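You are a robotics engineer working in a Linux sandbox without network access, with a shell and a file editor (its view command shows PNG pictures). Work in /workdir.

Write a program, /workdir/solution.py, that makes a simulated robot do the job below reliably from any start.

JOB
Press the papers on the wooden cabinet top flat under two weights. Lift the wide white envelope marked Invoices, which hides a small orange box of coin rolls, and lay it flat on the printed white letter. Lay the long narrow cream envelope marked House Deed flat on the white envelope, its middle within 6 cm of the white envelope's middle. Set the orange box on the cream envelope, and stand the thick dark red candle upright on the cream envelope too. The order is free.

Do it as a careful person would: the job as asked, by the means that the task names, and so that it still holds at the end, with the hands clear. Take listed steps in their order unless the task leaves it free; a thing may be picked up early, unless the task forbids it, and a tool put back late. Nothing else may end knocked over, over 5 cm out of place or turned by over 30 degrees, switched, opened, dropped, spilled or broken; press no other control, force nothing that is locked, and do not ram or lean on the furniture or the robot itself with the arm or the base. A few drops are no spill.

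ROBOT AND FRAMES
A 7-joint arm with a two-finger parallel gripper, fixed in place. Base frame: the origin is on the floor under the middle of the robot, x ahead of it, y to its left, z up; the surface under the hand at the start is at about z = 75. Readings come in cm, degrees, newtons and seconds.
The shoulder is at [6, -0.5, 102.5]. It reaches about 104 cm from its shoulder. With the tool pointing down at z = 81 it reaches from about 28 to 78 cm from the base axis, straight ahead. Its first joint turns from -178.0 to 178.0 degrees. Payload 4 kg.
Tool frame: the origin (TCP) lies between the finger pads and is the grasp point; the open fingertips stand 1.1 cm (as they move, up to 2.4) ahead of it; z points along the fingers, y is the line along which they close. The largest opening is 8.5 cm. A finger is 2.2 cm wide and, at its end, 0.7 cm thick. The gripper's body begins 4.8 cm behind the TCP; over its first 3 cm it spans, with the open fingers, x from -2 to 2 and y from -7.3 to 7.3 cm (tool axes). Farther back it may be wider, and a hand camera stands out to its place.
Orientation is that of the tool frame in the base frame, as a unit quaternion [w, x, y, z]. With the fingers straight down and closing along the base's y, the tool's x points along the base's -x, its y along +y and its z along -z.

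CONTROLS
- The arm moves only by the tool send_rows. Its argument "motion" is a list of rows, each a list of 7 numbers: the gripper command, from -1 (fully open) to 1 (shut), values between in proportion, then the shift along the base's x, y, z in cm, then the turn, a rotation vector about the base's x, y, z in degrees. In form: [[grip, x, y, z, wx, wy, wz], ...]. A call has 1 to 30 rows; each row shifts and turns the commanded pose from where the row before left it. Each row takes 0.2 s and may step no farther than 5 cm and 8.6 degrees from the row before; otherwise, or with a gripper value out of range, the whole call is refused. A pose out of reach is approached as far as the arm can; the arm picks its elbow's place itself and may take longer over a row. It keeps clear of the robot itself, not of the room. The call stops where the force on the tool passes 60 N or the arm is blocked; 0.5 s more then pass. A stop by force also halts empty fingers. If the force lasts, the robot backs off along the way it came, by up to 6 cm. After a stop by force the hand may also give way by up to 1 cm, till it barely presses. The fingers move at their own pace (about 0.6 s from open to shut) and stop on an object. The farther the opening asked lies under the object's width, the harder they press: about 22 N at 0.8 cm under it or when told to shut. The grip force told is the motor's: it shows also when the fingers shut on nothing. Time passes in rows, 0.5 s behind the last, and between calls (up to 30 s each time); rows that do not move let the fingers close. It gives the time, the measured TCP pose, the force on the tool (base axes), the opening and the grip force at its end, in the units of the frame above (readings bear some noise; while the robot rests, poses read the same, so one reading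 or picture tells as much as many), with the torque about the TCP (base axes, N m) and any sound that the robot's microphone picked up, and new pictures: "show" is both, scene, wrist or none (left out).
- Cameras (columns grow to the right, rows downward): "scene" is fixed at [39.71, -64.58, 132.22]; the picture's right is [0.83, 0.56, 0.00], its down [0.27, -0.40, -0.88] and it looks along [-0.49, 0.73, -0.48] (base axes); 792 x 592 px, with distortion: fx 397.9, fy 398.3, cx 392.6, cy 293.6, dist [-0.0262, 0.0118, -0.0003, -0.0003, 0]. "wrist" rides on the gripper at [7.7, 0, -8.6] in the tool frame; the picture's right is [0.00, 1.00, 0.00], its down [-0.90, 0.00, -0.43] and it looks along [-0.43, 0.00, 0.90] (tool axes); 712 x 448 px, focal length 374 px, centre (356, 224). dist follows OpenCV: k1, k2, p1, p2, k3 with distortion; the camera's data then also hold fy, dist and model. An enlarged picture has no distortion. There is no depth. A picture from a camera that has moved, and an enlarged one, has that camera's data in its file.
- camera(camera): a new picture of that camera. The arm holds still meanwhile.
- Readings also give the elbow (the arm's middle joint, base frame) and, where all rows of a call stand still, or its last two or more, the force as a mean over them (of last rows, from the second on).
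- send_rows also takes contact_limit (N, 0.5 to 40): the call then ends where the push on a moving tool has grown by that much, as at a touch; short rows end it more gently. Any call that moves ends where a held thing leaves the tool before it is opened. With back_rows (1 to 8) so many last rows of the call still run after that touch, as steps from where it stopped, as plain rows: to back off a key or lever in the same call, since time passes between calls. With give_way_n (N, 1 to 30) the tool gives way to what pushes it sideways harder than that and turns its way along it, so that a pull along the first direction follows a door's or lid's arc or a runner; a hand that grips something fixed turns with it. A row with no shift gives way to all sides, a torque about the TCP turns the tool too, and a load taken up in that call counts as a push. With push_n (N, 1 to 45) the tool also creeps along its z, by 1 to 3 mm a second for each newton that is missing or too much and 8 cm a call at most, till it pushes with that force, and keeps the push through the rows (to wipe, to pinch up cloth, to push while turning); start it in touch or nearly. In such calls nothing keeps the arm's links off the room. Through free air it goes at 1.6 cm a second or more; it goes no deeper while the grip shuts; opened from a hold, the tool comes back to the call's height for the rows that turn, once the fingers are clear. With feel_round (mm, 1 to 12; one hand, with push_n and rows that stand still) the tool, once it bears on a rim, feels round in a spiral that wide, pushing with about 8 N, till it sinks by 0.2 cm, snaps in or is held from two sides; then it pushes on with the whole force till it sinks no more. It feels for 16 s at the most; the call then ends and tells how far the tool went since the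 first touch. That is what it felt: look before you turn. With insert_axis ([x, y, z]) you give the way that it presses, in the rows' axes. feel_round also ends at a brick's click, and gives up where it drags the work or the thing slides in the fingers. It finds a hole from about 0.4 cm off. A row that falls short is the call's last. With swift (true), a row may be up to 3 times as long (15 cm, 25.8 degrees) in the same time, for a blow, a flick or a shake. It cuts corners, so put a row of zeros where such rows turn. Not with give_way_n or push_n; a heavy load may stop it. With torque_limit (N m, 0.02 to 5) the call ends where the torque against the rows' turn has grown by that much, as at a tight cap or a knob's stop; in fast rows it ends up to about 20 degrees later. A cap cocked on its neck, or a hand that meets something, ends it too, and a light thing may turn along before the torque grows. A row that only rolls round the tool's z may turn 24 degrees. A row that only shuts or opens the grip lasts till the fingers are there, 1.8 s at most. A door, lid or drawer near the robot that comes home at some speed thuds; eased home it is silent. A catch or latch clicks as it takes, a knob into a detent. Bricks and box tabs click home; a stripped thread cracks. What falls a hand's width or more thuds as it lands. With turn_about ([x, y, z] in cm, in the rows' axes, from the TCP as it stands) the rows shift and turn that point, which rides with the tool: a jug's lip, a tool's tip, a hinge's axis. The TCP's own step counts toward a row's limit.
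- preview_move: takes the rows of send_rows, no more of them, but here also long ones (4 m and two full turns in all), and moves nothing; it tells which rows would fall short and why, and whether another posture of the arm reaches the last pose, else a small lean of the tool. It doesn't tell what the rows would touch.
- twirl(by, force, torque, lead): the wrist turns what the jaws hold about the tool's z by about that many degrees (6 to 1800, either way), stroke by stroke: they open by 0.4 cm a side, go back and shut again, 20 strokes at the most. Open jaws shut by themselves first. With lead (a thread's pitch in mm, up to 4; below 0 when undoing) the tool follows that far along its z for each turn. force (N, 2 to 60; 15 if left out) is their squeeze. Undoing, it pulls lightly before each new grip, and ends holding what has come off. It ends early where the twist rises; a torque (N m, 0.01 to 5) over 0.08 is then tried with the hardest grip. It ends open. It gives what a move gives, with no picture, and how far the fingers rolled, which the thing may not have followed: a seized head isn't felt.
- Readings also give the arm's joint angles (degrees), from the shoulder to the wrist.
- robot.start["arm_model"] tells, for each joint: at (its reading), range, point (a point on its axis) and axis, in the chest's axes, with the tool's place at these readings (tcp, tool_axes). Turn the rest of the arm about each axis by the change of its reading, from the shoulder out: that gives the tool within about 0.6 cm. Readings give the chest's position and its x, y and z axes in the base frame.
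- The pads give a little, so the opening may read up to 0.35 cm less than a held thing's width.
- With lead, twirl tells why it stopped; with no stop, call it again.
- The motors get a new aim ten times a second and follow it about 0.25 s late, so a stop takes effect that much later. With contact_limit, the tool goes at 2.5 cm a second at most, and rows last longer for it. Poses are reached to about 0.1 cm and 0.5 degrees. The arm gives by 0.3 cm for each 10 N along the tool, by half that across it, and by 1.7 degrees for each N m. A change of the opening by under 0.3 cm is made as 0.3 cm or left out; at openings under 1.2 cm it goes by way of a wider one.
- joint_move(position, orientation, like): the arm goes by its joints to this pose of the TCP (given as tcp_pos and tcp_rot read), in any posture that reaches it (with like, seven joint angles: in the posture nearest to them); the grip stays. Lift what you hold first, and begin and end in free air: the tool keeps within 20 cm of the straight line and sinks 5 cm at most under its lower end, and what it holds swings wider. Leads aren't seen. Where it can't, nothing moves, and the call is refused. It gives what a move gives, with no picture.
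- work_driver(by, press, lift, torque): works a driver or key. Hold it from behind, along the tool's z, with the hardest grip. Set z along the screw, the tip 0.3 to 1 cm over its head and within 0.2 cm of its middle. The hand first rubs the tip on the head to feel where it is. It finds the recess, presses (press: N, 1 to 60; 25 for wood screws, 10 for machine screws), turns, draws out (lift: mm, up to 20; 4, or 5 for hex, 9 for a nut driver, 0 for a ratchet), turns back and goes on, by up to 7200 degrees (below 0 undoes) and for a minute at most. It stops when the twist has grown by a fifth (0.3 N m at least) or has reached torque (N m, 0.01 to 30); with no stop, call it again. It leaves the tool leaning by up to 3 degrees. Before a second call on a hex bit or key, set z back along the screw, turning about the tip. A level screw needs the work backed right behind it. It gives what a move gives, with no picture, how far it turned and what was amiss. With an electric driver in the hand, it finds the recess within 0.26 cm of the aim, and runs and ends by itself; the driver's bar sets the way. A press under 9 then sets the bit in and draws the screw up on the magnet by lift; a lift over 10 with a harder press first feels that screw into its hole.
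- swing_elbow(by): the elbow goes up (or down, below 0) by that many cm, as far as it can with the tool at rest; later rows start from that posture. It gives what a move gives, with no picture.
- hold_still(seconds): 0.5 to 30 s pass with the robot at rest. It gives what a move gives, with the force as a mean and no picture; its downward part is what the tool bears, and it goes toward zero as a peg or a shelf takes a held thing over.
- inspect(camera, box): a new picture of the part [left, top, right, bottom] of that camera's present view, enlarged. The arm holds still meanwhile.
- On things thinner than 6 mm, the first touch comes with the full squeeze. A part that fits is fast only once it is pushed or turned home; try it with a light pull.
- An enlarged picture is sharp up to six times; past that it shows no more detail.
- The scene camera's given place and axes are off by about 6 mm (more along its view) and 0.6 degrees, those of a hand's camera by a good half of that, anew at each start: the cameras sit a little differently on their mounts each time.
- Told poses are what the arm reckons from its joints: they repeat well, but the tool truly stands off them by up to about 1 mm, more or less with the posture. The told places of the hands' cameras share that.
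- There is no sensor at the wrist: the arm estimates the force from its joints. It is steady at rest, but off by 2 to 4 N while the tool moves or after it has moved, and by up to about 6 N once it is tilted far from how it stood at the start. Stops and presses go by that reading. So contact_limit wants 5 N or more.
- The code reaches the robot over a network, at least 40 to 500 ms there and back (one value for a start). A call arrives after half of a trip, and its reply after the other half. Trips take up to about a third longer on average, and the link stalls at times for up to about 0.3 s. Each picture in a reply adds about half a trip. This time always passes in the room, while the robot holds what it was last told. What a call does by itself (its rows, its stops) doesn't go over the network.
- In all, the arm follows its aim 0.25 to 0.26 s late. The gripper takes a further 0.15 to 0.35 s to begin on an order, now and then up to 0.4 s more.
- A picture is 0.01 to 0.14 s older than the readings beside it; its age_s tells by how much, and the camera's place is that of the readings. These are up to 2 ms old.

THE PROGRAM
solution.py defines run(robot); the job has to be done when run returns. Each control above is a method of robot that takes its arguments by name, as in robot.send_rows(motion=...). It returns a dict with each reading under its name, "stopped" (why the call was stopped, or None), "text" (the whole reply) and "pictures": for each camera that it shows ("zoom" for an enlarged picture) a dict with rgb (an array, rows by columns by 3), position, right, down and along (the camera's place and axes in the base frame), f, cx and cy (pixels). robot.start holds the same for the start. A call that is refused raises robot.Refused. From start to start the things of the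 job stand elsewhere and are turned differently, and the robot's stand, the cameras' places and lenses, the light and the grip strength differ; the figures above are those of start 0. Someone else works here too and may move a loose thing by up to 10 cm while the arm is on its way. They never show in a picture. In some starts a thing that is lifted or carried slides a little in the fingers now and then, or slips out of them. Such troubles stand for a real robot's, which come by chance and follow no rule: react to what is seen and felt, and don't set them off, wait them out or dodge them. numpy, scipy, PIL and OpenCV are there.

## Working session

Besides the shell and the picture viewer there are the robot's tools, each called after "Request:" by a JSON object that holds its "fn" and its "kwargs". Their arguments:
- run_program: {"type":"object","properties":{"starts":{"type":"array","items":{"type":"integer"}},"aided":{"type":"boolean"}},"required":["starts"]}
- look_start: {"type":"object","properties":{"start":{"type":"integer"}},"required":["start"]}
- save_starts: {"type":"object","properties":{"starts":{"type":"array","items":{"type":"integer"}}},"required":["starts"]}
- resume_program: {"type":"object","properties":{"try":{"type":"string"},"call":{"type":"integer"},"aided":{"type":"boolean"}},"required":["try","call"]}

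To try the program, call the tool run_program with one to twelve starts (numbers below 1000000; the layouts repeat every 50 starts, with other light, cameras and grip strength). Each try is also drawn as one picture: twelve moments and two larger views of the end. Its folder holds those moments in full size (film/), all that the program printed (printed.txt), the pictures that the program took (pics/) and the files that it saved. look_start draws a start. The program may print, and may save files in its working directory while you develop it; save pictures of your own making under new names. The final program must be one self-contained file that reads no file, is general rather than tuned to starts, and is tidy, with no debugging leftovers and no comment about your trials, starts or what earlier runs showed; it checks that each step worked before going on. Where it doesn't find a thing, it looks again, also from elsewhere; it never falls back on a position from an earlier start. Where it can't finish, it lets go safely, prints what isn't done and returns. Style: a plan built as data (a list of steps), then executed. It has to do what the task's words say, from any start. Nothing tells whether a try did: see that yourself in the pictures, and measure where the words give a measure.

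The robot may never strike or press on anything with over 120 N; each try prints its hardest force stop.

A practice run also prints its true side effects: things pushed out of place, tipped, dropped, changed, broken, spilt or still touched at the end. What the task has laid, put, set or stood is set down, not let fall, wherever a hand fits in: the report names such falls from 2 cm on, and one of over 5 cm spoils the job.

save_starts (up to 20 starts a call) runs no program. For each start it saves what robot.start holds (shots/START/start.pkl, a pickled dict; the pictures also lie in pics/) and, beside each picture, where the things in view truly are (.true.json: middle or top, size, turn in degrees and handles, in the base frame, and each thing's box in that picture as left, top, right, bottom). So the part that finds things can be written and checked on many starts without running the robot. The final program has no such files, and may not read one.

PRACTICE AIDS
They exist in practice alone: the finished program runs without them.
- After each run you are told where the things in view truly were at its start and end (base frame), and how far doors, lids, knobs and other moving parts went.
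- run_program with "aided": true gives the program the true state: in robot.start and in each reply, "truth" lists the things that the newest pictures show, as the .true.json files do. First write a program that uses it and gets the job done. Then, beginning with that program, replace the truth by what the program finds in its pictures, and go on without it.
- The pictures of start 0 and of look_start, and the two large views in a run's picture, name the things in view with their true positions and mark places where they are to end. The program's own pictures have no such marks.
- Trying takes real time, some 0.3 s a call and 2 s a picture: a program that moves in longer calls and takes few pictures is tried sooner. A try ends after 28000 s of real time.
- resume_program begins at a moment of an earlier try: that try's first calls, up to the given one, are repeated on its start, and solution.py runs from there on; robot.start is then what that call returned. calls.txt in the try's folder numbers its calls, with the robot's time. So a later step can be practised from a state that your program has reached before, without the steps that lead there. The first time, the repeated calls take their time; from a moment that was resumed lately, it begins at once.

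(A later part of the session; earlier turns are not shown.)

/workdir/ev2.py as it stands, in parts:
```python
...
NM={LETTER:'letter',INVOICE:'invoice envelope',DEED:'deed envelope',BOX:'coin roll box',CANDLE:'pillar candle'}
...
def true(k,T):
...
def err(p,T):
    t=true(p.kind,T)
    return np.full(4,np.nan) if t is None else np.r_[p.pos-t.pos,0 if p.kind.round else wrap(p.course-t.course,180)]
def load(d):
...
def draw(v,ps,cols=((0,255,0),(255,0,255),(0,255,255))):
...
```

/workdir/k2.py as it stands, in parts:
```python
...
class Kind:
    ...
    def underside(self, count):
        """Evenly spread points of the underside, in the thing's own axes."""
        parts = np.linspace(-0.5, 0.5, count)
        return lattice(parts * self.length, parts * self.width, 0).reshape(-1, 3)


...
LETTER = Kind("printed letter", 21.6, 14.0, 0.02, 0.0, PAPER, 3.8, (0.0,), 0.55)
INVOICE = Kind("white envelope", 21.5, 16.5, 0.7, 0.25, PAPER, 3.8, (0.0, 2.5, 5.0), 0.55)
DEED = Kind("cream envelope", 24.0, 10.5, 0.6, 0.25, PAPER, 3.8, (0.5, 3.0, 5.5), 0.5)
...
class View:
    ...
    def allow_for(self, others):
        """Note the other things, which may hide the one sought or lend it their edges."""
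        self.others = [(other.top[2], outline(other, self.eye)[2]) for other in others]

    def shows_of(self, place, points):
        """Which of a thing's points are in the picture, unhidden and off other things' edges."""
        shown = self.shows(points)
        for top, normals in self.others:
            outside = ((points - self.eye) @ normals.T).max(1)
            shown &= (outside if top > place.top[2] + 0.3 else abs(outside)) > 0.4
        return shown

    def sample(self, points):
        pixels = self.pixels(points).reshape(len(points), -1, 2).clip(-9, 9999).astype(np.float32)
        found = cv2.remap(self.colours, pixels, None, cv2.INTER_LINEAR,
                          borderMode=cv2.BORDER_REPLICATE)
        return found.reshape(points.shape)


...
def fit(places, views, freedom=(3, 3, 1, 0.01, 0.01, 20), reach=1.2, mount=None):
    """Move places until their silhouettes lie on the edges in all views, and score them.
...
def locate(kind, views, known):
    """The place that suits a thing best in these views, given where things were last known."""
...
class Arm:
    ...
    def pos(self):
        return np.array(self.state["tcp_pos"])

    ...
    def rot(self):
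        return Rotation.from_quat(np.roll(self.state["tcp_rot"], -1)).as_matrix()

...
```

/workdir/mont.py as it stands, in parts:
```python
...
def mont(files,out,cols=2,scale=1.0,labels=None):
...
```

```bash
cd /workdir && cat src/b_kin.py && cat devtail.py && cat rep.py && ls
```

```text
# ---------------------------------------------------------------- arm model and path planning

JOINT_POINTS = np.array([[6, 0, 89.64], [6, -0.54, 102.48], [6, -1.175, 123.515],
                         [6, -0.54, 144.555], [6, 0.1, 165.4], [6, 0.115, 175.995],
                         [6, 0.135, 192.74], [6, 0.135, 206.945]])
JOINT_AXES = np.array([[0, 0, 1], [0, 1, 0], [0, 0, -1], [0, 1, 0], [0, 0, -1], [0, 1, 0],
                       [0, 0, -1.0]])
JOINT_LOW = np.array([-175, -126, -175, 22, -175, -117, -175])
JOINT_HIGH = np.array([175, 126, 175, 145, 175, 117, 175])
JOINT_SWEEP = np.array([0.6, 0.6, 0.42, 0.42, 0.24, 0.24, 0.15])
UPPER_ARM, FOREARM, WRIST_TO_TCP = 42.08, 31.44, 30.95
FULL_OPENING = 8.5
CAMERA_PLACE = np.array([7.7, 0.0, -8.6])
HAND_BALLS = np.array([(0, 0, -25, 4.5), (0, 0, -20, 4.2), (0, 0, -15, 4.2), (0, 0, -10.5, 4.1),
                       (6, 2.5, -16, 2.5), (6, -2.5, -16, 2.5), (8, 0, -10, 2.4),
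                       (-4.3, 0, -10.4, 2.4)])
OWN_BLOCKS = [((-10, -12.5, 0), (15.3, 22.5, 74)), ((-10, 13, 147), (3.5, 23, 161))]
OWN_POSTS = [((-7, 18), 3.2, 160)]
OWN_BASE = ((6, 0), 6.5, 108)
SWIVELS = np.arange(-90.0, 91.0, 10.0)
ROOMY = 2.5


def tip_reach(opening):
    """How far the fingertips stand ahead of the TCP."""
    return np.sqrt(5.75 ** 2 - (opening / 2 - 0.57) ** 2) - 3.3


def finger_balls(opening):
    h = opening / 2
    shape = [(4.3 + 0.15 * h, -6.3 - 0.45 * h, 2.0), (1.4 + h, -2.8 - 0.25 * h, 2.0),
             (0.4 + h, 1.2 - 0.25 * h, 1.3)]
    return np.array([(0, side * y, z, radius) for side in (1, -1) for y, z, radius in shape])


def gaze(eye, target, course):
    """Waypoint that puts the camera at eye, with target in the picture above the open fingers."""
    sight = unit(target - eye)
    across = unit(heading(course + 90) - sight * (heading(course + 90) @ sight))
    ahead = turn(across, 14) @ sight
    rot = np.c_[np.cross(across, ahead), across, ahead]
    return eye - rot @ CAMERA_PLACE, rot, FULL_OPENING


def forward(joints):
    """Joint points (the TCP last), joint axes and tool axes for each row of joint angles."""
    rot = np.broadcast_to(np.eye(3), (len(joints), 3, 3))
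    points, axes = [np.broadcast_to(JOINT_POINTS[0], (len(joints), 3))], []
    for i, axis in enumerate(JOINT_AXES):
        axes.append(rot @ axis)
        rot = rot @ turn(axis, joints[:, i])
        points.append(points[-1] + rot @ (JOINT_POINTS[i + 1] - JOINT_POINTS[i]))
    return np.stack(points, 1), np.stack(axes, 1), rot * [-1, -1, 1]


def inverse(pos, rot, swivels, wrist):
    """Joint angles for one tool pose, a row for each elbow swivel, and how far each row misses.

    wrist is +1 or -1, the side to which the wrist bends.
    """
    reach = pos - WRIST_TO_TCP * rot[:, 2] - JOINT_POINTS[1]
    along = unit(reach)
    above = unit(UP - along * along[2])
    k = (UPPER_ARM ** 2 + reach @ reach - FOREARM ** 2) / (2 * UPPER_ARM * norm(reach))
    k = np.clip(k, -1, 1)
    around = np.outer(cos(swivels), above) + np.outer(sin(swivels), np.cross(along, above))
    upper = k * along + np.sqrt(1 - k * k) * around
    joints = np.zeros((len(swivels), 7))
    frame = np.broadcast_to(np.eye(3), (len(swivels), 3, 3))
    for i, link, bend in ((0, upper, 1), (2, reach - UPPER_ARM * upper, 1), (4, rot[:, 2], wrist)):
        x, y, z = (link[..., None] * frame).sum(1).T
        joints[:, i] = JOINT_AXES[i, 2] * bearing((bend * x, bend * y))
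        joints[:, i + 1] = bend * bearing((z, np.hypot(x, y)))
        frame = frame @ turn(JOINT_AXES[i], joints[:, i]) @ turn((0, 1, 0), joints[:, i + 1])
    joints[:, 6] = -bearing((-rot[:, 0] @ frame).T)
    for remaining in (2, 1, 0):
        points, axes, reached = forward(joints)
        miss = np.c_[pos - points[:, 7], 15 * np.cross(reached, rot[None], axis=1).sum(2)]
        if remaining:
            jac = np.concatenate([np.cross(axes, points[:, 7:] - points[:, :7]), 30 * axes], 2)
            step = jac @ np.linalg.solve(jac.mT @ jac + np.eye(6), miss[..., None])
            joints += np.degrees(step[..., 0])
    twisted = abs(wrap(joints[:, 2])) > 90
    joints[twisted] = joints[twisted] * [1, -1, 1, 1, 1, 1, 1] + [180, 0, 180, 0, 0, 0, 0]
    return wrap(joints), norm(miss)


def signed_distance(excess):
    return norm(np.maximum(excess, 0)) + np.minimum(excess.max(-1), 0)


def block_distance(points, low, high):
    return signed_distance(np.maximum(np.array(low) - points, points - np.array(high)))


def post_distance(points, centre, radius, top):
    return signed_distance(np.stack([norm(points[..., :2] - centre) - radius,
                                     points[..., 2] - top], -1))


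@dataclass
class Room:
    """What the arm keeps clear of: blocks (low, high) and upright posts (centre, radius, top)."""
    blocks: list
    posts: list

    def distance(self, points):
        return np.min([block_distance(points, *block) for block in OWN_BLOCKS + self.blocks]
                      + [post_distance(points, *post) for post in OWN_POSTS + self.posts], 0)

    def gaps(self, joints, tool_balls):
        """Gaps to the room, to the robot itself and to the joint stops, a row for each posture."""
        points, axes, rot = forward(joints)
        shoulder, elbow, wrist = points[:, 1], points[:, 3], points[:, 5]
        arm = ([shoulder + t * (elbow - shoulder) for t in (0.3, 0.45, 0.6, 0.75)]
               + [elbow + t * axes[:, 3] for t in (-2.5, 2.5)]
               + [elbow + t * (wrist - elbow) for t in (0.25, 0.45, 0.65, 0.82)]
               + [wrist + t * axes[:, 5] for t in (-2, 2)])
        hand = np.vstack([HAND_BALLS, tool_balls])
        balls = np.concatenate([np.stack(arm, 1), points[:, 7:] + hand[:, :3] @ rot.mT], 1)
        radii = np.r_[[5.5] * 6, [4.8] * 4, [4.2] * 2, hand[:, 3]]
        to_upper_arm = norm(balls[:, 13:, None] - balls[:, None, :4]).min(2) - radii[0]
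        to_base = post_distance(balls[:, 4:], *OWN_BASE)
        return np.hstack([self.distance(balls) - radii, to_base - radii[4:],
                          to_upper_arm - radii[13:], joints - JOINT_LOW, JOINT_HIGH - joints])

    def posture(self, waypoints, wrist):
        """The posture at the first waypoint whose elbow suits them all, and the narrowest gap."""
        postures, gaps = [], np.full(len(SWIVELS), np.inf)
        for pos, rot, opening in waypoints:
            joints, miss = inverse(pos, rot, SWIVELS, wrist)
            unfit = (miss > 0.1) | (joints[:, 6] < -30)
            fingers = np.zeros((0, 4)) if postures else finger_balls(opening)
            gaps = np.minimum(gaps, self.gaps(joints, fingers).min(1) - 100 * unfit)
            postures.append(joints)
        awkward = 0.01 * abs(SWIVELS) + 0.02 * abs(postures[0][:, 2])
        best = (np.minimum(gaps, 4.5) - awkward).argmax()
        return postures[0][best], gaps[best]

    def choose(self, choices, waypoints, wrist):
        """The first choice at whose waypoints the arm has room, else the least cramped one."""
        return max(choices, key=lambda c: min(self.posture(waypoints(c), wrist)[1], ROOMY))


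def sweep(a, b):
    """Roughly how far the arm's parts travel between two postures."""
    return norm((a - b) * JOINT_SWEEP)


def plan_route(start, goal, slack, margin, tries=1500):
    """Postures from start to goal, joined by straight joint moves on which slack keeps margin.

    slack gives a row of gaps for each posture; near the ends a gap may be as small as it is there.
    """
    rng = np.random.default_rng()
    at_start, at_goal = slack(np.array([start, goal]))

    def allowed(postures):
        near_ends = np.minimum(at_start + 0.1 * sweep(postures, start)[:, None],
                               at_goal + 0.1 * sweep(postures, goal)[:, None])
        return (slack(postures) >= np.minimum(margin, near_ends - 0.5)).all(1)

    def line(a, b):
        return np.linspace(a, b, int(sweep(a, b) / 1.5) + 2)

    def grow(tree, wish):
        """Extend the tree towards wish while the way is free; give the branch that ends there."""
        branch = tree[sweep(np.array([b[-1] for b in tree]), wish).argmin()]
        steps = line(branch[-1], wish)[1:]
        steps = list(steps[np.logical_and.accumulate(allowed(steps))])
        tree += [branch + steps[:n] for n in range(len(steps), 0, -4)]
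        return branch + steps

    def connect():
        trees = [[[start]], [[goal]]]
        for i in range(tries):
            spread = (12 + i / 40) / np.maximum(JOINT_SWEEP, 0.3)
            wish = start + (goal - start) * rng.random() + rng.normal(size=7) * spread
            branch = grow(trees[i % 2], wish)
            facing = grow(trees[1 - i % 2], branch[-1])
            if sweep(facing[-1], branch[-1]) < 1e-6:
                return np.array(branch + facing[::-1])[::-1 if i % 2 else 1]
        raise Trouble("the arm finds no free way")

    if allowed(line(start, goal)).all():
        return [goal]
    path = connect()
    for _ in range(500):
        i, j = np.sort(rng.choice(len(path), 2, replace=False))
        straighter = np.where(rng.random(7) < rng.uniform(0.2, 1.3),
                              np.linspace(path[i], path[j], j - i + 1), path[i:j + 1])
        if allowed(straighter).all():
            path[i:j + 1] = straighter
    kept = [0]
    while kept[-1] < len(path) - 1:
        ahead = (j for j in range(len(path) - 1, kept[-1] + 1, -1)
                 if allowed(line(path[kept[-1]], path[j])).all())
        kept.append(next(ahead, kept[-1] + 1))
    return list(path[kept[1:]])




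# ================= development logging only
import pickle
np.set_printoptions(precision=2,suppress=True,linewidth=200)
NM={LETTER:'letter',INVOICE:'invoice envelope',DEED:'deed envelope',BOX:'coin roll box',CANDLE:'pillar candle'}
class G: T={};log=[];held=None;rel=None;t=0;tag='';arm=None;views={};trace=[];sees=[]
def L(*a): G.log.append(f'{G.t:6.1f} '+' '.join(str(x) for x in a))
def true(k):
    t=G.T.get(NM[k])
    if t is None: return None
    c=np.array(t['centre'],float)
    if k is LETTER:
        C=np.array(t['own_corners']);return Place(k,C.mean(0),turn(UP,bearing(C[3]+C[2]-C[0]-C[1])))
    if 'foot_top_z' in t and t['tilt']==0 and k.height>1: c[2]=t['foot_top_z'][0]
    elif t['tilt']==0: c[2]=(c[2]+np.mean(t['foot_top_z']))/2-k.height/2
    else: c[2]-=k.height/2
    return Place(k,c,turn(UP,t['yaw']+(90 if k in(INVOICE,BOX) else 0)))
def err(p):
    t=true(p.kind)
    return np.full(4,np.nan) if t is None else np.r_[p.pos-t.pos,0 if p.kind.round else wrap(p.course-t.course,180)]
_call=Arm.call
def call(s,c,**k):
    G.arm=s
    try: r=_call(s,c,**k)
    except Trouble as e: L('REFUSED',c,e);raise
    G.t=s.state['time_s']
    if not s.holds: G.held=None
    if c!='camera' and G.work.origin is not None:
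        g=G.work.room(without=next((k for k in NM if NM[k]==G.tag),None)).gaps(s.joints[None],np.zeros((0,4)))[0]
        G.trace.append((G.t,c,G.tag,s.joints,s.pos,s.rot,g.min(),g.argmin(),k.get('motion')))
        if g.min()<1.2: L('NEAR',G.tag,c,round(g.min(),1),'ball',g.argmin(),s.joints)
    for t in r.get('truth',[]):
        n=t['name']
        if n in NM.values():
            o=G.T.get(n);G.T[n]=t;rel=(np.array(t['centre'])-s.pos)@s.rot
            if s.holds and G.held is None and n==G.tag: G.held=n;G.rel=rel;L('HOLD',n,rel,s.opening,s.state['finger_force'])
            if o is not None and n!=G.tag and norm(np.subtract(t['centre'],o['centre']))>.6 or o is not None and n==G.tag and not s.holds and G.fresh and norm(np.subtract(t['centre'],o['centre']))>.6: L('MOVED',G.tag,n,o['centre'],t['centre'],o.get('yaw'),t.get('yaw'),'tcp',s.pos)
            if n==G.held:
                G.fresh=False
                if norm(rel-G.rel)>.35: L('SLID',n,rel-G.rel,t['centre'],t['tilt'],s.opening);G.rel=rel
    if r.get('stopped'): L('STOP',G.tag,r['stopped'][:110],s.pos)
    return r
Arm.call=call;G.fresh=True
_locate=locate
def locate(kind,views,known):
    p=_locate(kind,views,known);L('SEE',NM[kind].split()[0],len(views),'%.2f'%p.score,'err',err(p),'at',p.pos,round(p.course));G.sees.append(dict(kind=NM[kind],t=G.t,tag=G.tag,views=[(v.id,v.eye,v.axes) for v in views],known={NM[k]:(q.pos,q.rot) for k,q in known.items()},truth=dict(G.T)));return p
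_vi=View.__init__
def vi(s,pic):
    _vi(s,pic);s.id=len(G.views);G.views[s.id]={**pic,'rgb':None if G.arm.holds and 'envelope' not in G.tag else cv2.imencode('.png',pic['rgb'])[1]}
View.__init__=vi
_sink=sinkage
def sinkage(pattern,view,patch,most):
    r=_sink(pattern,view,patch,most);t=G.T.get(G.tag)
    L('SINK',most,np.array(r),'true',None if t is None else round(patch[0,0,2]-t['centre'][2]-t['size'][2]/2,2));return r
def wrapdo(cls):
    f=cls.do
    def do(s,w):
        G.tag=NM[s.kind] if hasattr(s,'kind') else 'survey';G.fresh=True;L('DO',G.tag)
        try: f(s,w)
        except Trouble as e: L('TROUBLE',e);raise
        if G.tag=='survey': L('ORIGIN',w.origin,w.mount*[1,1,1,57,57,57],np.array([p.score for p in w.places.values()]))
    cls.do=do
for c in (Survey,LayEnvelope,SetWeight): wrapdo(c)
_prep=LayEnvelope.prepare
def prep(s,w,p):
    r=_prep(s,w,p);L('PREP skew',r[0].skew,'course',round(r[1].course),'route',len(r[3]));return r
LayEnvelope.prepare=prep
_lay=LayEnvelope.lay
def lay(s,arm,rim):
    w=G.work;v=w.picture();pos,rot,_=rim.pose(s.bite,0,0,0);g=w.places[s.kind];R=arm.rot@rot.T
    held=Place(s.kind,arm.pos+R@(g.pos-pos),R@g.rot)
    p=_locate(s.onto,[v],{**w.places,s.kind:held});L('PRELAY','%.2f'%p.score,err(p),'joints',arm.joints)
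    _lay(s,arm,rim)
LayEnvelope.lay=lay
_init=Workplace.__init__
def init(s,r): _init(s,r);G.work=s
Workplace.__init__=init
_run=run
def run(robot):
    try: _run(robot)
    finally:
        L('END',{n.split()[0]:(t['centre'],t.get('tilt')) for n,t in G.T.items()});pickle.dump((G.trace,G.sees,G.views),open('dev.pkl','wb'));open('log.txt','w').write('\n'.join(G.log)+'\n')
import sys,glob,re,numpy as np
for d in sorted(glob.glob(f'runs/{sys.argv[1]}_start*'),key=lambda s:int(s.split('start')[1])):
    try: L=open(d+'/log.txt').read().splitlines()
    except FileNotFoundError: print(d,'no log');continue
    print('==',d,L[-1][:6],' '.join(l.split('PREP')[1] for l in L if 'PREP' in l))
    near=[l for l in L if 'NEAR' in l]
    if near: print('  ',len(near),min(near,key=lambda l:float(re.search(r'(-?[\d.]+) ball',l)[1]))[:150])
    for l in L:
        k=l[7:].split()[0]
        if k in('TROUBLE','REFUSED'): print('  ',l[:170])
        if k=='STOP' and 'as much as was asked' not in l: print('  ',l[:170])
        if k=='MOVED' and not re.match(r'MOVED (\w+ envelope) \1',l[7:]): print('  ',l[:170])
        if k=='SLID' and len(sys.argv)>2: print('  ',l[:170])
        if k=='PRELAY' and len(sys.argv)>2: print('  ',l[:60])
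        if k=='SEE':
            e=np.array(re.search(r'err \[(.*?)\]',l)[1].split(),float);s=float(l[7:].split()[3])
            if not(abs(e[:3]).max()<.65 and abs(e[3])<3) or s<.5: print('  ',l[:170])
__pycache__
aided_old.py
build.sh
collect.py
dev.py
devtail.py
ds.py
ev.py
ev2.py
exp1.py
geo.py
k1.py
k2.py
kin.py
m1.py
mont.py
mounts.pkl
o0.txt
o1.txt
pics
plan0.py
rep.py
runs
shots
solution.py
src
src_old
start0
t1.py
t10.py
t11.py
t12.py
t13.py
t14.py
t15.py
t16.py
t2.py
t20.py
t21.py
t22.py
t23.py
t24.py
t2h.py
t3.py
t4.py
t5.py
t6.py
t7.py
t8.py
t9.py
tab.py
v
```

```bash
cd /workdir && ls runs 2>/dev/null | tail -30; ls -d */ | head -40; find . -name log.txt -path '*021_start14*' | head
```

```text
015_start0
015_start1
015_start2
015_start21
015_start24
015_start28
015_start3
015_start6
016_start24
017_start24
018_start24
019_start1
019_start10
019_start21
019_start24
019_start5
019_start7
019_start8
019_start9
020_start8
021_start11
021_start12
021_start13
021_start14
021_start15
021_start16
021_start17
021_start18
021_start20
021_start23
__pycache__/
pics/
runs/
shots/
src/
src_old/
start0/
v/
./runs/021_start14/log.txt
```

```bash
cd /workdir && sed -n '/DO coin/,$p' runs/021_start14/log.txt | cut -c1-170; echo; sed -n '/DO coin/,/DO pillar/p' runs/021_start15/log.txt | cut -c1-170
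```

```text
 261.2 DO coin roll box
 268.9 SEE coin 1 0.69 err [-0.03 -0.03 -0.03  0.12] at [31.47 17.97 74.97] 0
 273.8 SINK 0.8 [-0.    0.89] true -0.06
 275.8 HOLD coin roll box [ 0.03 -0.08  0.48] 6.92 27.4
 277.4 SINK 4 [-0.  1.] true -0.0
 278.9 SINK 4 [-0.    0.99] true -0.01
 280.6 SINK 4 [-0.    0.99] true -0.01
 282.1 SLID coin roll box [ 0.05 -0.03  0.42] [32.9, 9.6, 79.9] 0 6.89
 282.1 SINK 4 [0.5  0.99] true 0.41
 284.2 MOVED coin roll box invoice envelope [33.4, -5.1, 75.4] [32.4, -7.6, 75.4] -4.0 -8.0 tcp [33.52  6.8  81.34]
 284.2 MOVED coin roll box letter [33.5, -4.9, 75.0] [33.0, -5.8, 75.0] None None tcp [33.52  6.8  81.34]
 284.2 MOVED coin roll box deed envelope [34.5, -5.3, 76.0] [33.3, -8.3, 76.9] 112.0 106.0 tcp [33.52  6.8  81.34]
 284.2 SLID coin roll box [ 0.02 -0.18  2.04] [33.3, 6.6, 78.4] 9 7.05
 284.2 SINK 4 [2.7  0.85] true 1.93
 285.5 STOP coin roll box stopped in row 2: the force on the tool changed by as much as was asked; the commanded pose now lies on the ro [33.52  6.77 81.31]
 287.5 MOVED coin roll box deed envelope [33.3, -8.4, 77.1] [33.3, -8.3, 78.2] 106.0 107.0 tcp [33.47  6.86 81.3 ]
 291.9 TROUBLE the orange box is slipping
 300.0 SEE coin 2 0.52 err [ 0.64  0.09 -0.79  0.38] at [34.24  6.79 75.01] 152
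 300.0 SEE deed 2 0.60 err [ -3.68   2.27  -2.7  -24.81] at [29.62 -6.03 75.2 ] 82
 300.0 DO coin roll box
 306.0 SEE coin 1 0.69 err [ 0.72 -0.05 -0.78 -0.11] at [34.32  6.65 75.02] 152
 310.9 SINK 0.8 [0.1  0.81] true -0.77
 312.9 MOVED coin roll box deed envelope [33.3, -8.4, 77.9] [33.7, -7.9, 77.8] 106.0 107.0 tcp [34.28  6.75 78.06]
 312.9 HOLD coin roll box [ 0.72 -0.1  -0.14] 7.49 26.6
 314.5 MOVED coin roll box deed envelope [33.7, -7.9, 77.7] [33.6, -8.1, 76.0] 107.0 106.0 tcp [34.22  6.81 80.72]
 314.5 SLID coin roll box [-0.03  0.06  0.66] [33.6, 7.1, 80.2] 4 6.89
 314.5 SINK 4 [0.9  0.86] true -0.0
 316.1 SINK 4 [-0.    0.99] true -0.84
 317.7 SINK 4 [0.1  0.98] true -0.82
 319.3 SINK 4 [-0.    0.99] true -0.99
 320.9 SINK 4 [-0.1   0.94] true -1.01
 322.4 SINK 4 [0.1  0.87] true -0.84
 324.1 SINK 4 [0.1  0.88] true -0.99
 325.6 SINK 4 [-0.    0.88] true -1.02
 327.8 STOP coin roll box stopped in row 7: the force on the tool changed by as much as was asked; the commanded pose now lies on the ro [ 29.06 -10.94  79.73]
 342.2 SEE coin 2 0.53 err [ 0.26  0.03 -0.47  0.2 ] at [ 29.46 -10.37  75.83] 82
 342.2 SEE deed 2 0.68 err [ -4.02   1.79  -0.69 -24.87] at [29.78 -6.31 75.03] 81
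 353.2 SEE pillar 2 0.70 err [-0.05  0.05 -0.02  0.  ] at [30.55 42.85 74.98] 163
 353.2 DO pillar candle
 356.6 SEE pillar 1 0.76 err [-0.02  0.08 -0.01  0.  ] at [30.58 42.88 74.99] 166
 362.0 SINK 0.8 [0.2  0.87] true 0.06
 364.0 HOLD pillar candle [-0.06  0.02  8.24] 6.53 28.0
 365.6 SINK 4 [-0.    0.99] true -0.0
 367.2 SINK 4 [-0.    0.99] true 0.06
 368.8 SINK 4 [-0.1   0.98] true 0.01
 370.4 SINK 4 [-0.    0.97] true 0.19
 372.0 SINK 4 [-0.    0.99] true 0.1
 373.6 SLID pillar candle [ 0.01 -0.04  0.6 ] [30.6, 28.3, 88.4] 0 6.47
 373.6 SINK 4 [0.5  0.99] true 0.69
 375.4 SINK 4 [-0.    0.99] true 0.17
 377.0 SINK 4 [-0.    0.98] true 0.16
 378.6 SINK 4 [-0.    0.94] true 0.22
 380.2 SINK 4 [-0.    0.98] true 0.19
 381.8 SINK 4 [-0.  1.] true 0.16
 383.4 SINK 4 [0.1  0.98] true 0.18
 385.0 SINK 4 [-0.    0.85] true 0.13
 386.6 SINK 4 [-0.1   0.93] true 0.06
 388.1 SINK 4 [-0.    0.97] true 0.14
 389.8 SINK 4 [-0.    0.98] true 0.21
 391.5 STOP pillar candle stopped in row 5: the force on the tool changed by as much as was asked; the commanded pose now lies on the ro [30.68 -0.9  96.44]
 392.5 STOP pillar candle stopped in row 2: the force on the tool changed by as much as was asked; the commanded pose now lies on the ro [30.68 -0.9  96.44]
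 393.6 STOP pillar candle stopped in row 2: the force on the tool changed by as much as was asked; the commanded pose now lies on the ro [30.69 -0.94 96.44]
 407.6 SEE pillar 2 0.66 err [ 0.15 -0.02 -0.63  0.  ] at [30.65 -1.12 75.67] 76
 407.6 SEE invoice 2 0.55 err [ 0.12  0.04 -0.12 -0.25] at [32.52 -8.56 74.91] 81
 414.1 SEE invoice 3 0.55 err [ 0.12  0.   -0.14 -0.33] at [32.52 -8.6  74.89] 81
 414.1 SEE deed 2 0.43 err [ -2.43   1.73  -0.95 -11.99] at [31.27 -6.97 74.75] 93
 418.3 SEE deed 3 0.60 err [ -2.12   1.73  -1.05 -11.77] at [31.58 -6.97 74.65] 93
 418.3 SEE invoice 3 0.72 err [ 0.1   0.02 -0.1  -0.31] at [32.5  -8.58 74.92] 81
 418.3 SEE coin 3 0.66 err [ 0.23 -0.17 -0.64 -0.22] at [ 29.33 -11.07  75.66] 82
 418.3 SEE pillar 4 0.65 err [ 0.16 -0.03 -0.65  0.  ] at [30.66 -1.13 75.65] 75
 418.3 END {'invoice': ([32.4, -8.6, 75.4], 0), 'letter': ([33.0, -5.7, 75.0], None), 'deed': ([33.7, -8.7, 76.0], 0), 'pillar': ([30.5, -1.1, 87.6], 0), 'coin': ([29.1, 

 279.5 DO coin roll box
 286.5 SEE coin 1 0.66 err [-0.39 -0.12 -0.02 -0.06] at [31.11 22.88 74.98] 180
 292.0 SINK 0.8 [0.1  0.91] true 0.04
 294.3 HOLD coin roll box [-0.3  -0.04  0.6 ] 6.91 25.0
 296.2 SINK 4 [-0.  1.] true 0.15
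 298.2 SINK 4 [-0.    0.99] true 0.13
 300.1 SINK 4 [-0.    0.99] true 0.11
 302.5 MOVED coin roll box invoice envelope [33.5, 0.7, 75.4] [33.2, -0.6, 75.4] 1.0 -3.0 tcp [33.67 14.64 81.01]
 302.5 MOVED coin roll box letter [33.6, 0.4, 75.0] [33.3, -0.9, 75.0] None None tcp [33.67 14.64 81.01]
 302.5 MOVED coin roll box deed envelope [34.5, 1.6, 76.0] [34.2, 0.3, 76.0] 143.0 139.0 tcp [33.67 14.64 81.01]
 302.5 SLID coin roll box [0.48 0.01 2.91] [33.5, 14.7, 77.5] 0 6.88
 302.5 SINK 4 [3.9  0.85] true 2.98
 310.5 TROUBLE the orange box is slipping
 317.8 SEE coin 2 0.44 err [-0.34 -0.19 -0.01  0.12] at [33.06 14.41 74.99] 167
 323.8 SEE deed 2 0.82 err [-0.19 -0.22 -0.13  0.14] at [34.01 -0.02 75.57] 139
 323.8 DO coin roll box
 328.3 SEE coin 1 0.61 err [ 0.25 -0.17 -0.01  0.38] at [33.65 14.43 74.99] 167
 333.7 SINK 0.8 [0.1  0.91] true 0.01
 336.2 HOLD coin roll box [-0.27  0.01  0.64] 6.91 24.1
 338.1 SINK 4 [-0.    0.99] true 0.08
 340.0 SINK 4 [-0.    0.99] true 0.17
 341.9 SINK 4 [-0.    0.98] true 0.13
 343.8 SINK 4 [-0.    0.98] true 0.09
 345.7 SINK 4 [-0.    0.99] true 0.08
 347.6 SINK 4 [-0.    0.98] true 0.1
 349.5 SINK 4 [0.1  0.98] true 0.1
 351.4 SINK 4 [-0.    0.99] true -0.01
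 353.6 STOP coin roll box stopped in row 5: the force on the tool changed by as much as was asked; the commanded pose now lies on the ro [37.79 -3.16 79.45]
 373.5 SEE coin 2 0.49 err [-0.23 -0.15 -0.14 -0.58] at [37.77 -3.55 76.16] 138
 382.8 SEE deed 2 0.75 err [-0.17 -0.19 -0.19  0.53] at [33.93 -0.29 75.51] 140
 394.1 SEE pillar 2 0.63 err [-0.25 -0.15 -0.03  0.  ] at [27.65 46.55 74.97] 178
 412.6 SEE deed 2 0.75 err [-0.17 -0.18 -0.25  0.51] at [33.93 -0.28 75.45] 140
 412.6 DO pillar candle
```

```bash
cd /workdir && grep -h -E "SLID (coin|pillar)" runs/0*/log.txt | wc -l; for f in runs/0*/log.txt; do if grep -q -E "SLID (coin|pillar)" $f; then echo $f; grep -E "HOLD (coin|pillar)|SLID (coin|pillar)|TROUBLE" $f | cut -c1-130; fi; done | head -120
```

```text
15
runs/014_start4/log.txt
 292.0 HOLD coin roll box [-0.19  0.09  0.51] 6.92 22.6
 303.0 SLID coin roll box [ 0.04 -0.06  0.38] [48.6, 7.0, 80.0] 1 6.88
 316.4 SLID coin roll box [-0.05  0.01  0.67] [51.7, -9.3, 79.7] 1 6.88
 379.1 HOLD pillar candle [0.08 0.07 8.21] 6.48 22.8
 381.3 SLID pillar candle [-0.02 -0.02  3.02] [45.9, 40.6, 86.3] 0 6.48
 390.4 TROUBLE the red candle is slipping
 437.0 HOLD pillar candle [0.   0.07 8.29] 6.48 22.5
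 439.8 SLID pillar candle [ 0.03 -0.02  2.56] [45.7, 40.5, 86.3] 0 6.48
 448.8 TROUBLE the red candle is slipping
 494.2 HOLD pillar candle [ 0.08 -0.04  8.25] 6.48 23.1
 529.5 SLID pillar candle [-0.    0.09  0.37] [47.8, 0.6, 87.6] 0 6.48
runs/015_start0/log.txt
 300.6 HOLD coin roll box [0.1  0.04 0.33] 6.88 21.8
 307.7 SLID coin roll box [-0.03 -0.08  0.6 ] [33.0, 22.5, 79.9] 0 6.88
 403.7 HOLD pillar candle [-0.06  0.01  8.15] 6.55 22.0
runs/019_start8/log.txt
 279.9 HOLD coin roll box [ 0.04 -0.05  0.5 ] 6.88 36.7
 351.9 HOLD pillar candle [-0.11 -0.02  8.24] 6.52 36.3
 353.3 SLID pillar candle [-0.08 -0.06  2.16] [28.3, 52.8, 86.6] 0 6.48
 361.0 TROUBLE the red candle is slipping
 394.4 HOLD pillar candle [-0.11  0.01  8.34] 6.48 37.5
 406.1 SLID pillar candle [-0.06 -0.12  0.36] [28.4, 33.2, 88.5] 0 6.48
runs/021_start11/log.txt
 278.1 HOLD coin roll box [-0.15 -0.07  0.54] 6.88 37.9
 286.3 SLID coin roll box [0.   0.01 0.68] [38.4, 11.9, 79.5] 2 6.85
 365.2 HOLD pillar candle [-0.32  0.04  8.18] 6.59 37.8
runs/021_start14/log.txt
 275.8 HOLD coin roll box [ 0.03 -0.08  0.48] 6.92 27.4
 282.1 SLID coin roll box [ 0.05 -0.03  0.42] [32.9, 9.6, 79.9] 0 6.89
 284.2 SLID coin roll box [ 0.02 -0.18  2.04] [33.3, 6.6, 78.4] 9 7.05
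 291.9 TROUBLE the orange box is slipping
 312.9 HOLD coin roll box [ 0.72 -0.1  -0.14] 7.49 26.6
 314.5 SLID coin roll box [-0.03  0.06  0.66] [33.6, 7.1, 80.2] 4 6.89
 364.0 HOLD pillar candle [-0.06  0.02  8.24] 6.53 28.0
 373.6 SLID pillar candle [ 0.01 -0.04  0.6 ] [30.6, 28.3, 88.4] 0 6.47
runs/021_start15/log.txt
 294.3 HOLD coin roll box [-0.3  -0.04  0.6 ] 6.91 25.0
 302.5 SLID coin roll box [0.48 0.01 2.91] [33.5, 14.7, 77.5] 0 6.88
 310.5 TROUBLE the orange box is slipping
 336.2 HOLD coin roll box [-0.27  0.01  0.64] 6.91 24.1
 427.9 HOLD pillar candle [-0.02  0.08  8.28] 6.53 24.6
runs/021_start16/log.txt
 330.8 HOLD coin roll box [-0.17  0.04  0.5 ] 6.91 31.4
 345.9 SLID coin roll box [ 0.01 -0.07  0.57] [34.2, 1.4, 79.8] 1 6.89
 433.9 HOLD pillar candle [-0.02 -0.02  8.31] 6.56 32.0
```

```bash
cd /workdir && cat ev2.py && cat build.sh && cat mont.py
```

```text
import sys,pickle,glob,importlib,numpy as np,cv2
from k2 import *
np.set_printoptions(precision=2,suppress=True,linewidth=200)
NM={LETTER:'letter',INVOICE:'invoice envelope',DEED:'deed envelope',BOX:'coin roll box',CANDLE:'pillar candle'}
KD={v:k for k,v in NM.items()}
def true(k,T):
    t=T.get(NM[k])
    if t is None: return None
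    c=np.array(t['centre'],float)
    if k is LETTER:
        C=np.array(t['own_corners']);return Place(k,C.mean(0),turn(UP,bearing(C[3]+C[2]-C[0]-C[1])))
    if 'foot_top_z' in t and t['tilt']==0 and k.height>1: c[2]=t['foot_top_z'][0]
    elif t['tilt']==0: c[2]=(c[2]+np.mean(t['foot_top_z']))/2-k.height/2
    else: c[2]-=k.height/2
    return Place(k,c,turn(UP,t['yaw']+(90 if k in(INVOICE,BOX) else 0)))
def err(p,T):
    t=true(p.kind,T)
    return np.full(4,np.nan) if t is None else np.r_[p.pos-t.pos,0 if p.kind.round else wrap(p.course-t.course,180)]
def load(d):
    tr,sees,views=pickle.load(open(d+'/dev.pkl','rb'))
    L=open(d+'/log.txt').read()
    import re
    m=re.search(r'ORIGIN \[(.*?)\]',L);origin=np.array(m[1].split(),float)
    def mk(i,eye,axes):
        p=dict(views[i]);p['rgb']=cv2.imdecode(p['rgb'],1);v=View(p);v.eye=eye;v.axes=axes;v.id=i;v.rgb=p['rgb'];return v
    for s in sees:
        s['mk']=lambda s=s:[mk(*v) for v in s['views']]
        s['kind']=KD[s['kind']];s['known']={KD[n]:Place(KD[n],*q) for n,q in s['known'].items()};s['origin']=origin;s['d']=d
    return sees
def draw(v,ps,cols=((0,255,0),(255,0,255),(0,255,255))):
    im=np.ascontiguousarray(v.rgb[...,::-1])
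    for p,c in zip(ps,cols):
        if p is None: continue
        pts=outline(p,v.eye)[0]
        for x,y in v.pixels(pts): 
            if abs(x)<3000 and abs(y)<3000: cv2.circle(im,(int(round(x)),int(round(y))),1,c,-1)
    return im
cat src/a_base.py src/b_kin.py src/c_vis.py src/d_arm.py src/e_job.py > k2.py
if [ "$1" = dev ]; then cat k2.py devtail.py > solution.py; fi
if [ "$1" = final ]; then cp k2.py solution.py; fi
awk 'length>100{print FILENAME": "FNR" "length}' k2.py; wc -l k2.py
import sys,cv2,numpy as np
def mont(files,out,cols=2,scale=1.0,labels=None):
    ims=[cv2.imread(f) if isinstance(f,str) else f for f in files]
    h=max(i.shape[0] for i in ims); w=max(i.shape[1] for i in ims)
    rows=(len(ims)+cols-1)//cols
    M=np.zeros((rows*h,cols*w,3),np.uint8)
    for k,i in enumerate(ims):
        r,c=divmod(k,cols); M[r*h:r*h+i.shape[0],c*w:c*w+i.shape[1]]=i
        lab=labels[k] if labels else (files[k][-28:] if isinstance(files[k],str) else str(k))
        cv2.putText(M,lab,(c*w+4,r*h+16),0,0.55,(0,255,255),1)
    if scale!=1: M=cv2.resize(M,None,fx=scale,fy=scale,interpolation=cv2.INTER_AREA)
    cv2.imwrite(out,M)
if __name__=='__main__':
    mont(sys.argv[4:],sys.argv[1],int(sys.argv[2]),float(sys.argv[3]))
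```

```bash
cd /workdir && cat > t30.py <<'E'
from ev2 import *
from mont import mont
S=[s for s in load('runs/021_start14') if s['t']>295 and s['kind'] is DEED]
ims=[];labs=[]
for s in S:
    vs=s['mk']();p=locate(DEED,vs,s['known']);t=true(DEED,s['truth'])
    tf=fit([t],vs,freedom=(3,3,.4,.01,.01,20))[0][0]
    print(s['t'],len(vs),p.score,err(p,s['truth']),'true fit',tf.score,err(tf,s['truth']))
    for v in vs[-2:]: ims.append(draw(v,[p,t,s['known'][INVOICE]]));labs.append(str(s['t']))
mont(ims[:6],'v/a.png',2,1,labs)
E
python3 t30.py
```

```text
300.0 2 0.5957607123004989 [ -3.68   2.27  -2.7  -24.81] true fit 0.4941919538700122 [-0.18  0.07  0.19  2.7 ]
342.2 2 0.6847785311608549 [ -4.02   1.79  -0.69 -24.87] true fit 0.7084949911965086 [ 0.03  0.01 -0.06  0.21]
414.1 2 0.4298718826137814 [ -2.43   1.73  -0.95 -11.99] true fit 0.6197431648945941 [ 0.23  0.08 -0.07 -0.23]
418.3 3 0.5992682371720874 [ -2.12   1.73  -1.05 -11.77] true fit 0.6492823412209762 [ 0.12  0.03 -0.08  0.43]
```

View /workdir/v/a.png

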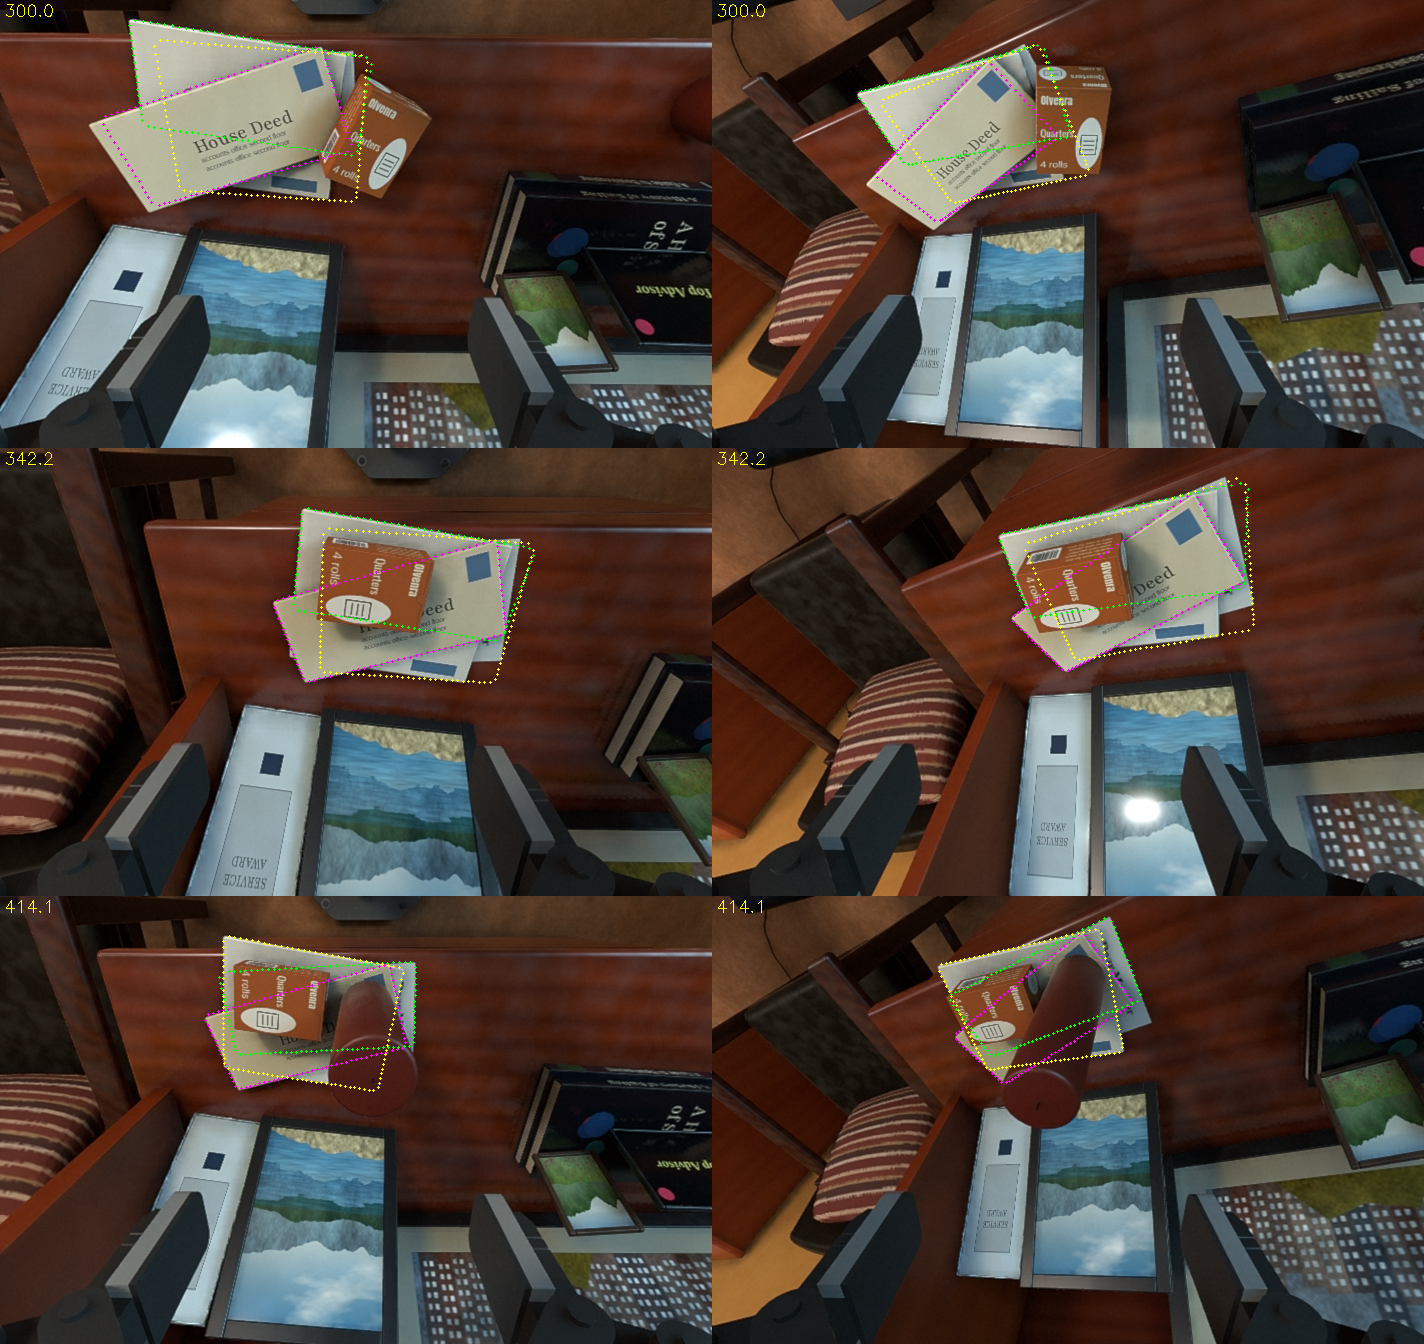

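```bash
cd /workdir && cat > t31.py <<'E'
from ev2 import *
import os
for d in sorted(glob.glob('runs/0[12]*_start*')):
    if not os.path.exists(d+'/dev.pkl'): continue
    try: S=load(d)
    except Exception as e: continue
    rows={};seen=set()
    for s in S:
        ts={k:true(k,s['truth']) for k in NM}
        for v in s['mk']():
            if v.id in seen: continue
            seen.add(v.id)
            for k in (LETTER,INVOICE,DEED):
                t=ts[k]
                if t is None: continue
                v.allow_for([o for kk,o in ts.items() if kk is not k and o is not None])
                face=t.top+0.9*k.underside(20)@t.rot.T
                sh=v.shows_of(t,face)
                if k is LETTER and ts[INVOICE].pos[2]<77: continue
                if sh.sum()<60: continue
                c=np.log(v.sample(face)[sh]);c=c[c.mean(1)>np.median(c.mean(1))-.15]
                rb=c[:,0]-c[:,2]
                rows.setdefault((k.name[0],'st' if t.pos[2]<77 else 'up'),[]).append((np.median(c[:,1]-c[:,2]),np.median(rb),np.percentile(rb,85)-np.percentile(rb,15),c.mean()))
    print(d[5:].ljust(12),' | '.join('%s%s %+.2f..%+.2f sp%.2f b%.1f'%(k[0],k[1],np.min(r,0)[1],np.max(r,0)[1],np.max(r,0)[2],np.max(r,0)[3]) for k,r in sorted(rows.items())))
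E
python3 t31.py
```

```text
015_start0   cst +0.01..+0.21 sp0.34 b4.9 | cup -0.05..+0.07 sp0.11 b4.9 | pst -0.09..-0.04 sp0.10 b5.1 | wst -0.09..+0.08 sp0.22 b5.1 | wup -0.05..-0.02 sp0.06 b5.1
015_start1   cst -0.10..+0.10 sp0.58 b5.3 | cup -0.18..-0.11 sp0.13 b5.2 | pst -0.12..-0.04 sp0.12 b5.3 | wst -0.14..-0.02 sp0.43 b5.3 | wup -0.24..-0.21 sp0.18 b5.2
015_start2   cst +0.16..+0.20 sp0.19 b5.2 | cup -0.06..+0.07 sp0.07 b5.0 | pst -0.04..-0.01 sp0.08 b5.1 | wst -0.12..+0.10 sp0.41 b5.2 | wup -0.09..-0.02 sp0.13 b5.1
015_start21  cst +0.04..+0.18 sp0.62 b5.0 | cup -0.10..+0.02 sp0.08 b4.8 | pst -0.07..-0.01 sp0.08 b4.9 | wst -0.08..+0.06 sp0.43 b5.1 | wup -0.15..-0.11 sp0.12 b4.9
015_start24  cst +0.13..+0.18 sp0.08 b5.1 | cup -0.05..+0.04 sp0.10 b4.9 | pst -0.09..-0.03 sp0.10 b5.0 | wst -0.02..+0.04 sp0.07 b5.2 | wup -0.13..-0.05 sp0.14 b5.1
015_start28  cst +0.27..+0.37 sp0.24 b4.9 | cup +0.06..+0.18 sp0.06 b4.7 | pst +0.09..+0.14 sp0.08 b4.9 | wst +0.17..+0.24 sp0.14 b5.0 | wup +0.03..+0.06 sp0.13 b4.8
015_start3   cst +0.08..+0.22 sp0.34 b5.2 | cup -0.02..+0.03 sp0.07 b5.1 | pst -0.10..-0.05 sp0.09 b5.2 | wst -0.09..+0.07 sp0.28 b5.3 | wup -0.04..-0.02 sp0.07 b5.3
015_start6   cst +0.11..+0.24 sp0.38 b5.1 | cup -0.09..+0.02 sp0.07 b4.9 | pst -0.08..-0.05 sp0.07 b5.1 | wst -0.02..+0.08 sp0.32 b5.2 | wup -0.12..-0.05 sp0.08 b5.1
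019_start1   cst -0.08..+0.23 sp0.58 b5.3 | cup -0.18..-0.11 sp0.11 b5.2 | pst -0.12..-0.03 sp0.12 b5.3 | wst -0.14..-0.02 sp0.42 b5.4 | wup -0.25..-0.20 sp0.18 b5.2
019_start10  cst +0.13..+0.19 sp0.08 b5.1 | cup -0.11..+0.86 sp0.73 b5.0 | pst -0.07..-0.04 sp0.08 b5.1 | wst -0.36..+0.06 sp0.39 b5.2 | wup -0.19..-0.13 sp0.14 b5.0
019_start21  cst -0.04..+0.32 sp0.60 b5.0 | cup -0.11..+0.03 sp0.07 b4.8 | pst -0.07..-0.00 sp0.09 b5.0 | wst -0.08..+0.06 sp0.43 b5.1 | wup -0.15..-0.12 sp0.11 b4.9
019_start24  cst +0.12..+0.18 sp0.08 b5.1 | cup -0.05..+0.05 sp0.09 b5.0 | pst -0.09..-0.03 sp0.10 b5.1 | wst -0.02..+0.04 sp0.66 b5.1 | wup -0.14..-0.04 sp0.14 b5.1
019_start5   cst -0.43..+0.22 sp0.59 b5.2 | cup -0.07..-0.02 sp0.33 b5.2 | pst -0.19..-0.11 sp0.12 b5.3 | wst -0.23..+0.02 sp0.21 b5.3 | wup -0.10..-0.07 sp0.05 b5.3
019_start7   cst +0.11..+0.15 sp0.11 b5.1 | cup -0.12..+0.04 sp0.08 b4.9 | pst -0.10..-0.07 sp0.07 b5.1 | wst -0.02..+0.05 sp0.15 b5.2 | wup -0.12..-0.04 sp0.19 b5.1
019_start8   cst +0.07..+0.35 sp0.31 b5.2 | cup -0.05..+0.09 sp0.10 b5.1 | pst -0.11..-0.03 sp0.08 b5.2 | wst -0.12..+0.11 sp0.32 b5.3 | wup -0.03..+0.01 sp0.05 b5.3
019_start9   cst +0.07..+0.29 sp0.36 b4.9 | cup -0.05..+0.14 sp0.82 b4.8 | pst -0.09..-0.07 sp0.12 b4.9 | wst -0.17..+0.06 sp0.41 b5.0 | wup -0.07..-0.03 sp0.07 b5.0
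021_start11  cst +0.14..+0.18 sp0.10 b5.3 | cup -0.08..+0.07 sp0.07 b5.1 | pst -0.06..-0.04 sp0.07 b5.2 | wst -0.03..+0.08 sp0.20 b5.3 | wup -0.09..+0.01 sp0.20 b5.2
021_start12  cst +0.12..+0.16 sp0.13 b5.0 | cup -0.10..+0.05 sp0.07 b4.9 | pst -0.10..-0.05 sp0.09 b5.0 | wst -0.03..+0.04 sp0.12 b5.1 | wup -0.14..-0.07 sp0.14 b5.1
021_start13  cst +0.16..+0.32 sp0.25 b5.0 | cup -0.06..+0.04 sp0.10 b4.9 | pst -0.05..-0.02 sp0.07 b4.9 | wst +0.01..+0.09 sp0.11 b5.1 | wup -0.07..-0.04 sp0.13 b5.0
021_start14  cst +0.15..+0.30 sp0.15 b5.2 | cup -0.07..+0.16 sp0.09 b5.2 | pst -0.03..+0.01 sp0.07 b5.2 | wst +0.03..+0.09 sp0.06 b5.3 | wup -0.10..-0.07 sp0.09 b5.2
021_start15  cst -0.01..+0.21 sp0.27 b5.2 | cup -0.19..-0.09 sp0.09 b5.0 | pst -0.19..-0.16 sp0.07 b5.1 | wst -0.16..-0.05 sp0.44 b5.3 | wup -0.20..-0.16 sp0.11 b5.1
021_start16  cst +0.11..+0.15 sp0.25 b5.3 | cup -0.12..+0.82 sp0.71 b5.1 | pst -0.08..-0.03 sp0.10 b5.2 | wst -0.46..+0.05 sp0.42 b5.3 | wup -0.15..-0.13 sp0.11 b5.2
021_start17  cst +0.16..+0.29 sp0.60 b5.2 | cup -0.04..+0.07 sp0.14 b4.9 | pst -0.02..-0.00 sp0.07 b5.1 | wst -0.04..+0.11 sp0.52 b5.3 | wup -0.06..-0.02 sp0.11 b5.1
021_start18  cst +0.12..+0.28 sp0.28 b4.8 | cup -0.13..-0.01 sp0.10 b4.6 | pst -0.11..-0.07 sp0.07 b4.8 | wst -0.13..+0.03 sp0.43 b4.9 | wup -0.16..-0.08 sp0.10 b4.8
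021_start20  cst +0.07..+0.31 sp0.27 b5.2 | cup -0.10..-0.02 sp0.10 b5.1 | pst -0.07..-0.04 sp0.07 b5.2 | wst -0.02..+0.10 sp0.25 b5.3 | wup -0.10..-0.06 sp0.10 b5.2
021_start23  cst +0.01..+0.28 sp0.37 b5.1 | cup -0.05..+0.04 sp0.08 b5.1 | pst -0.11..-0.08 sp0.13 b5.2 | wst -0.11..+0.05 sp0.18 b5.2 | wup -0.07..-0.04 sp0.06 b5.2
```

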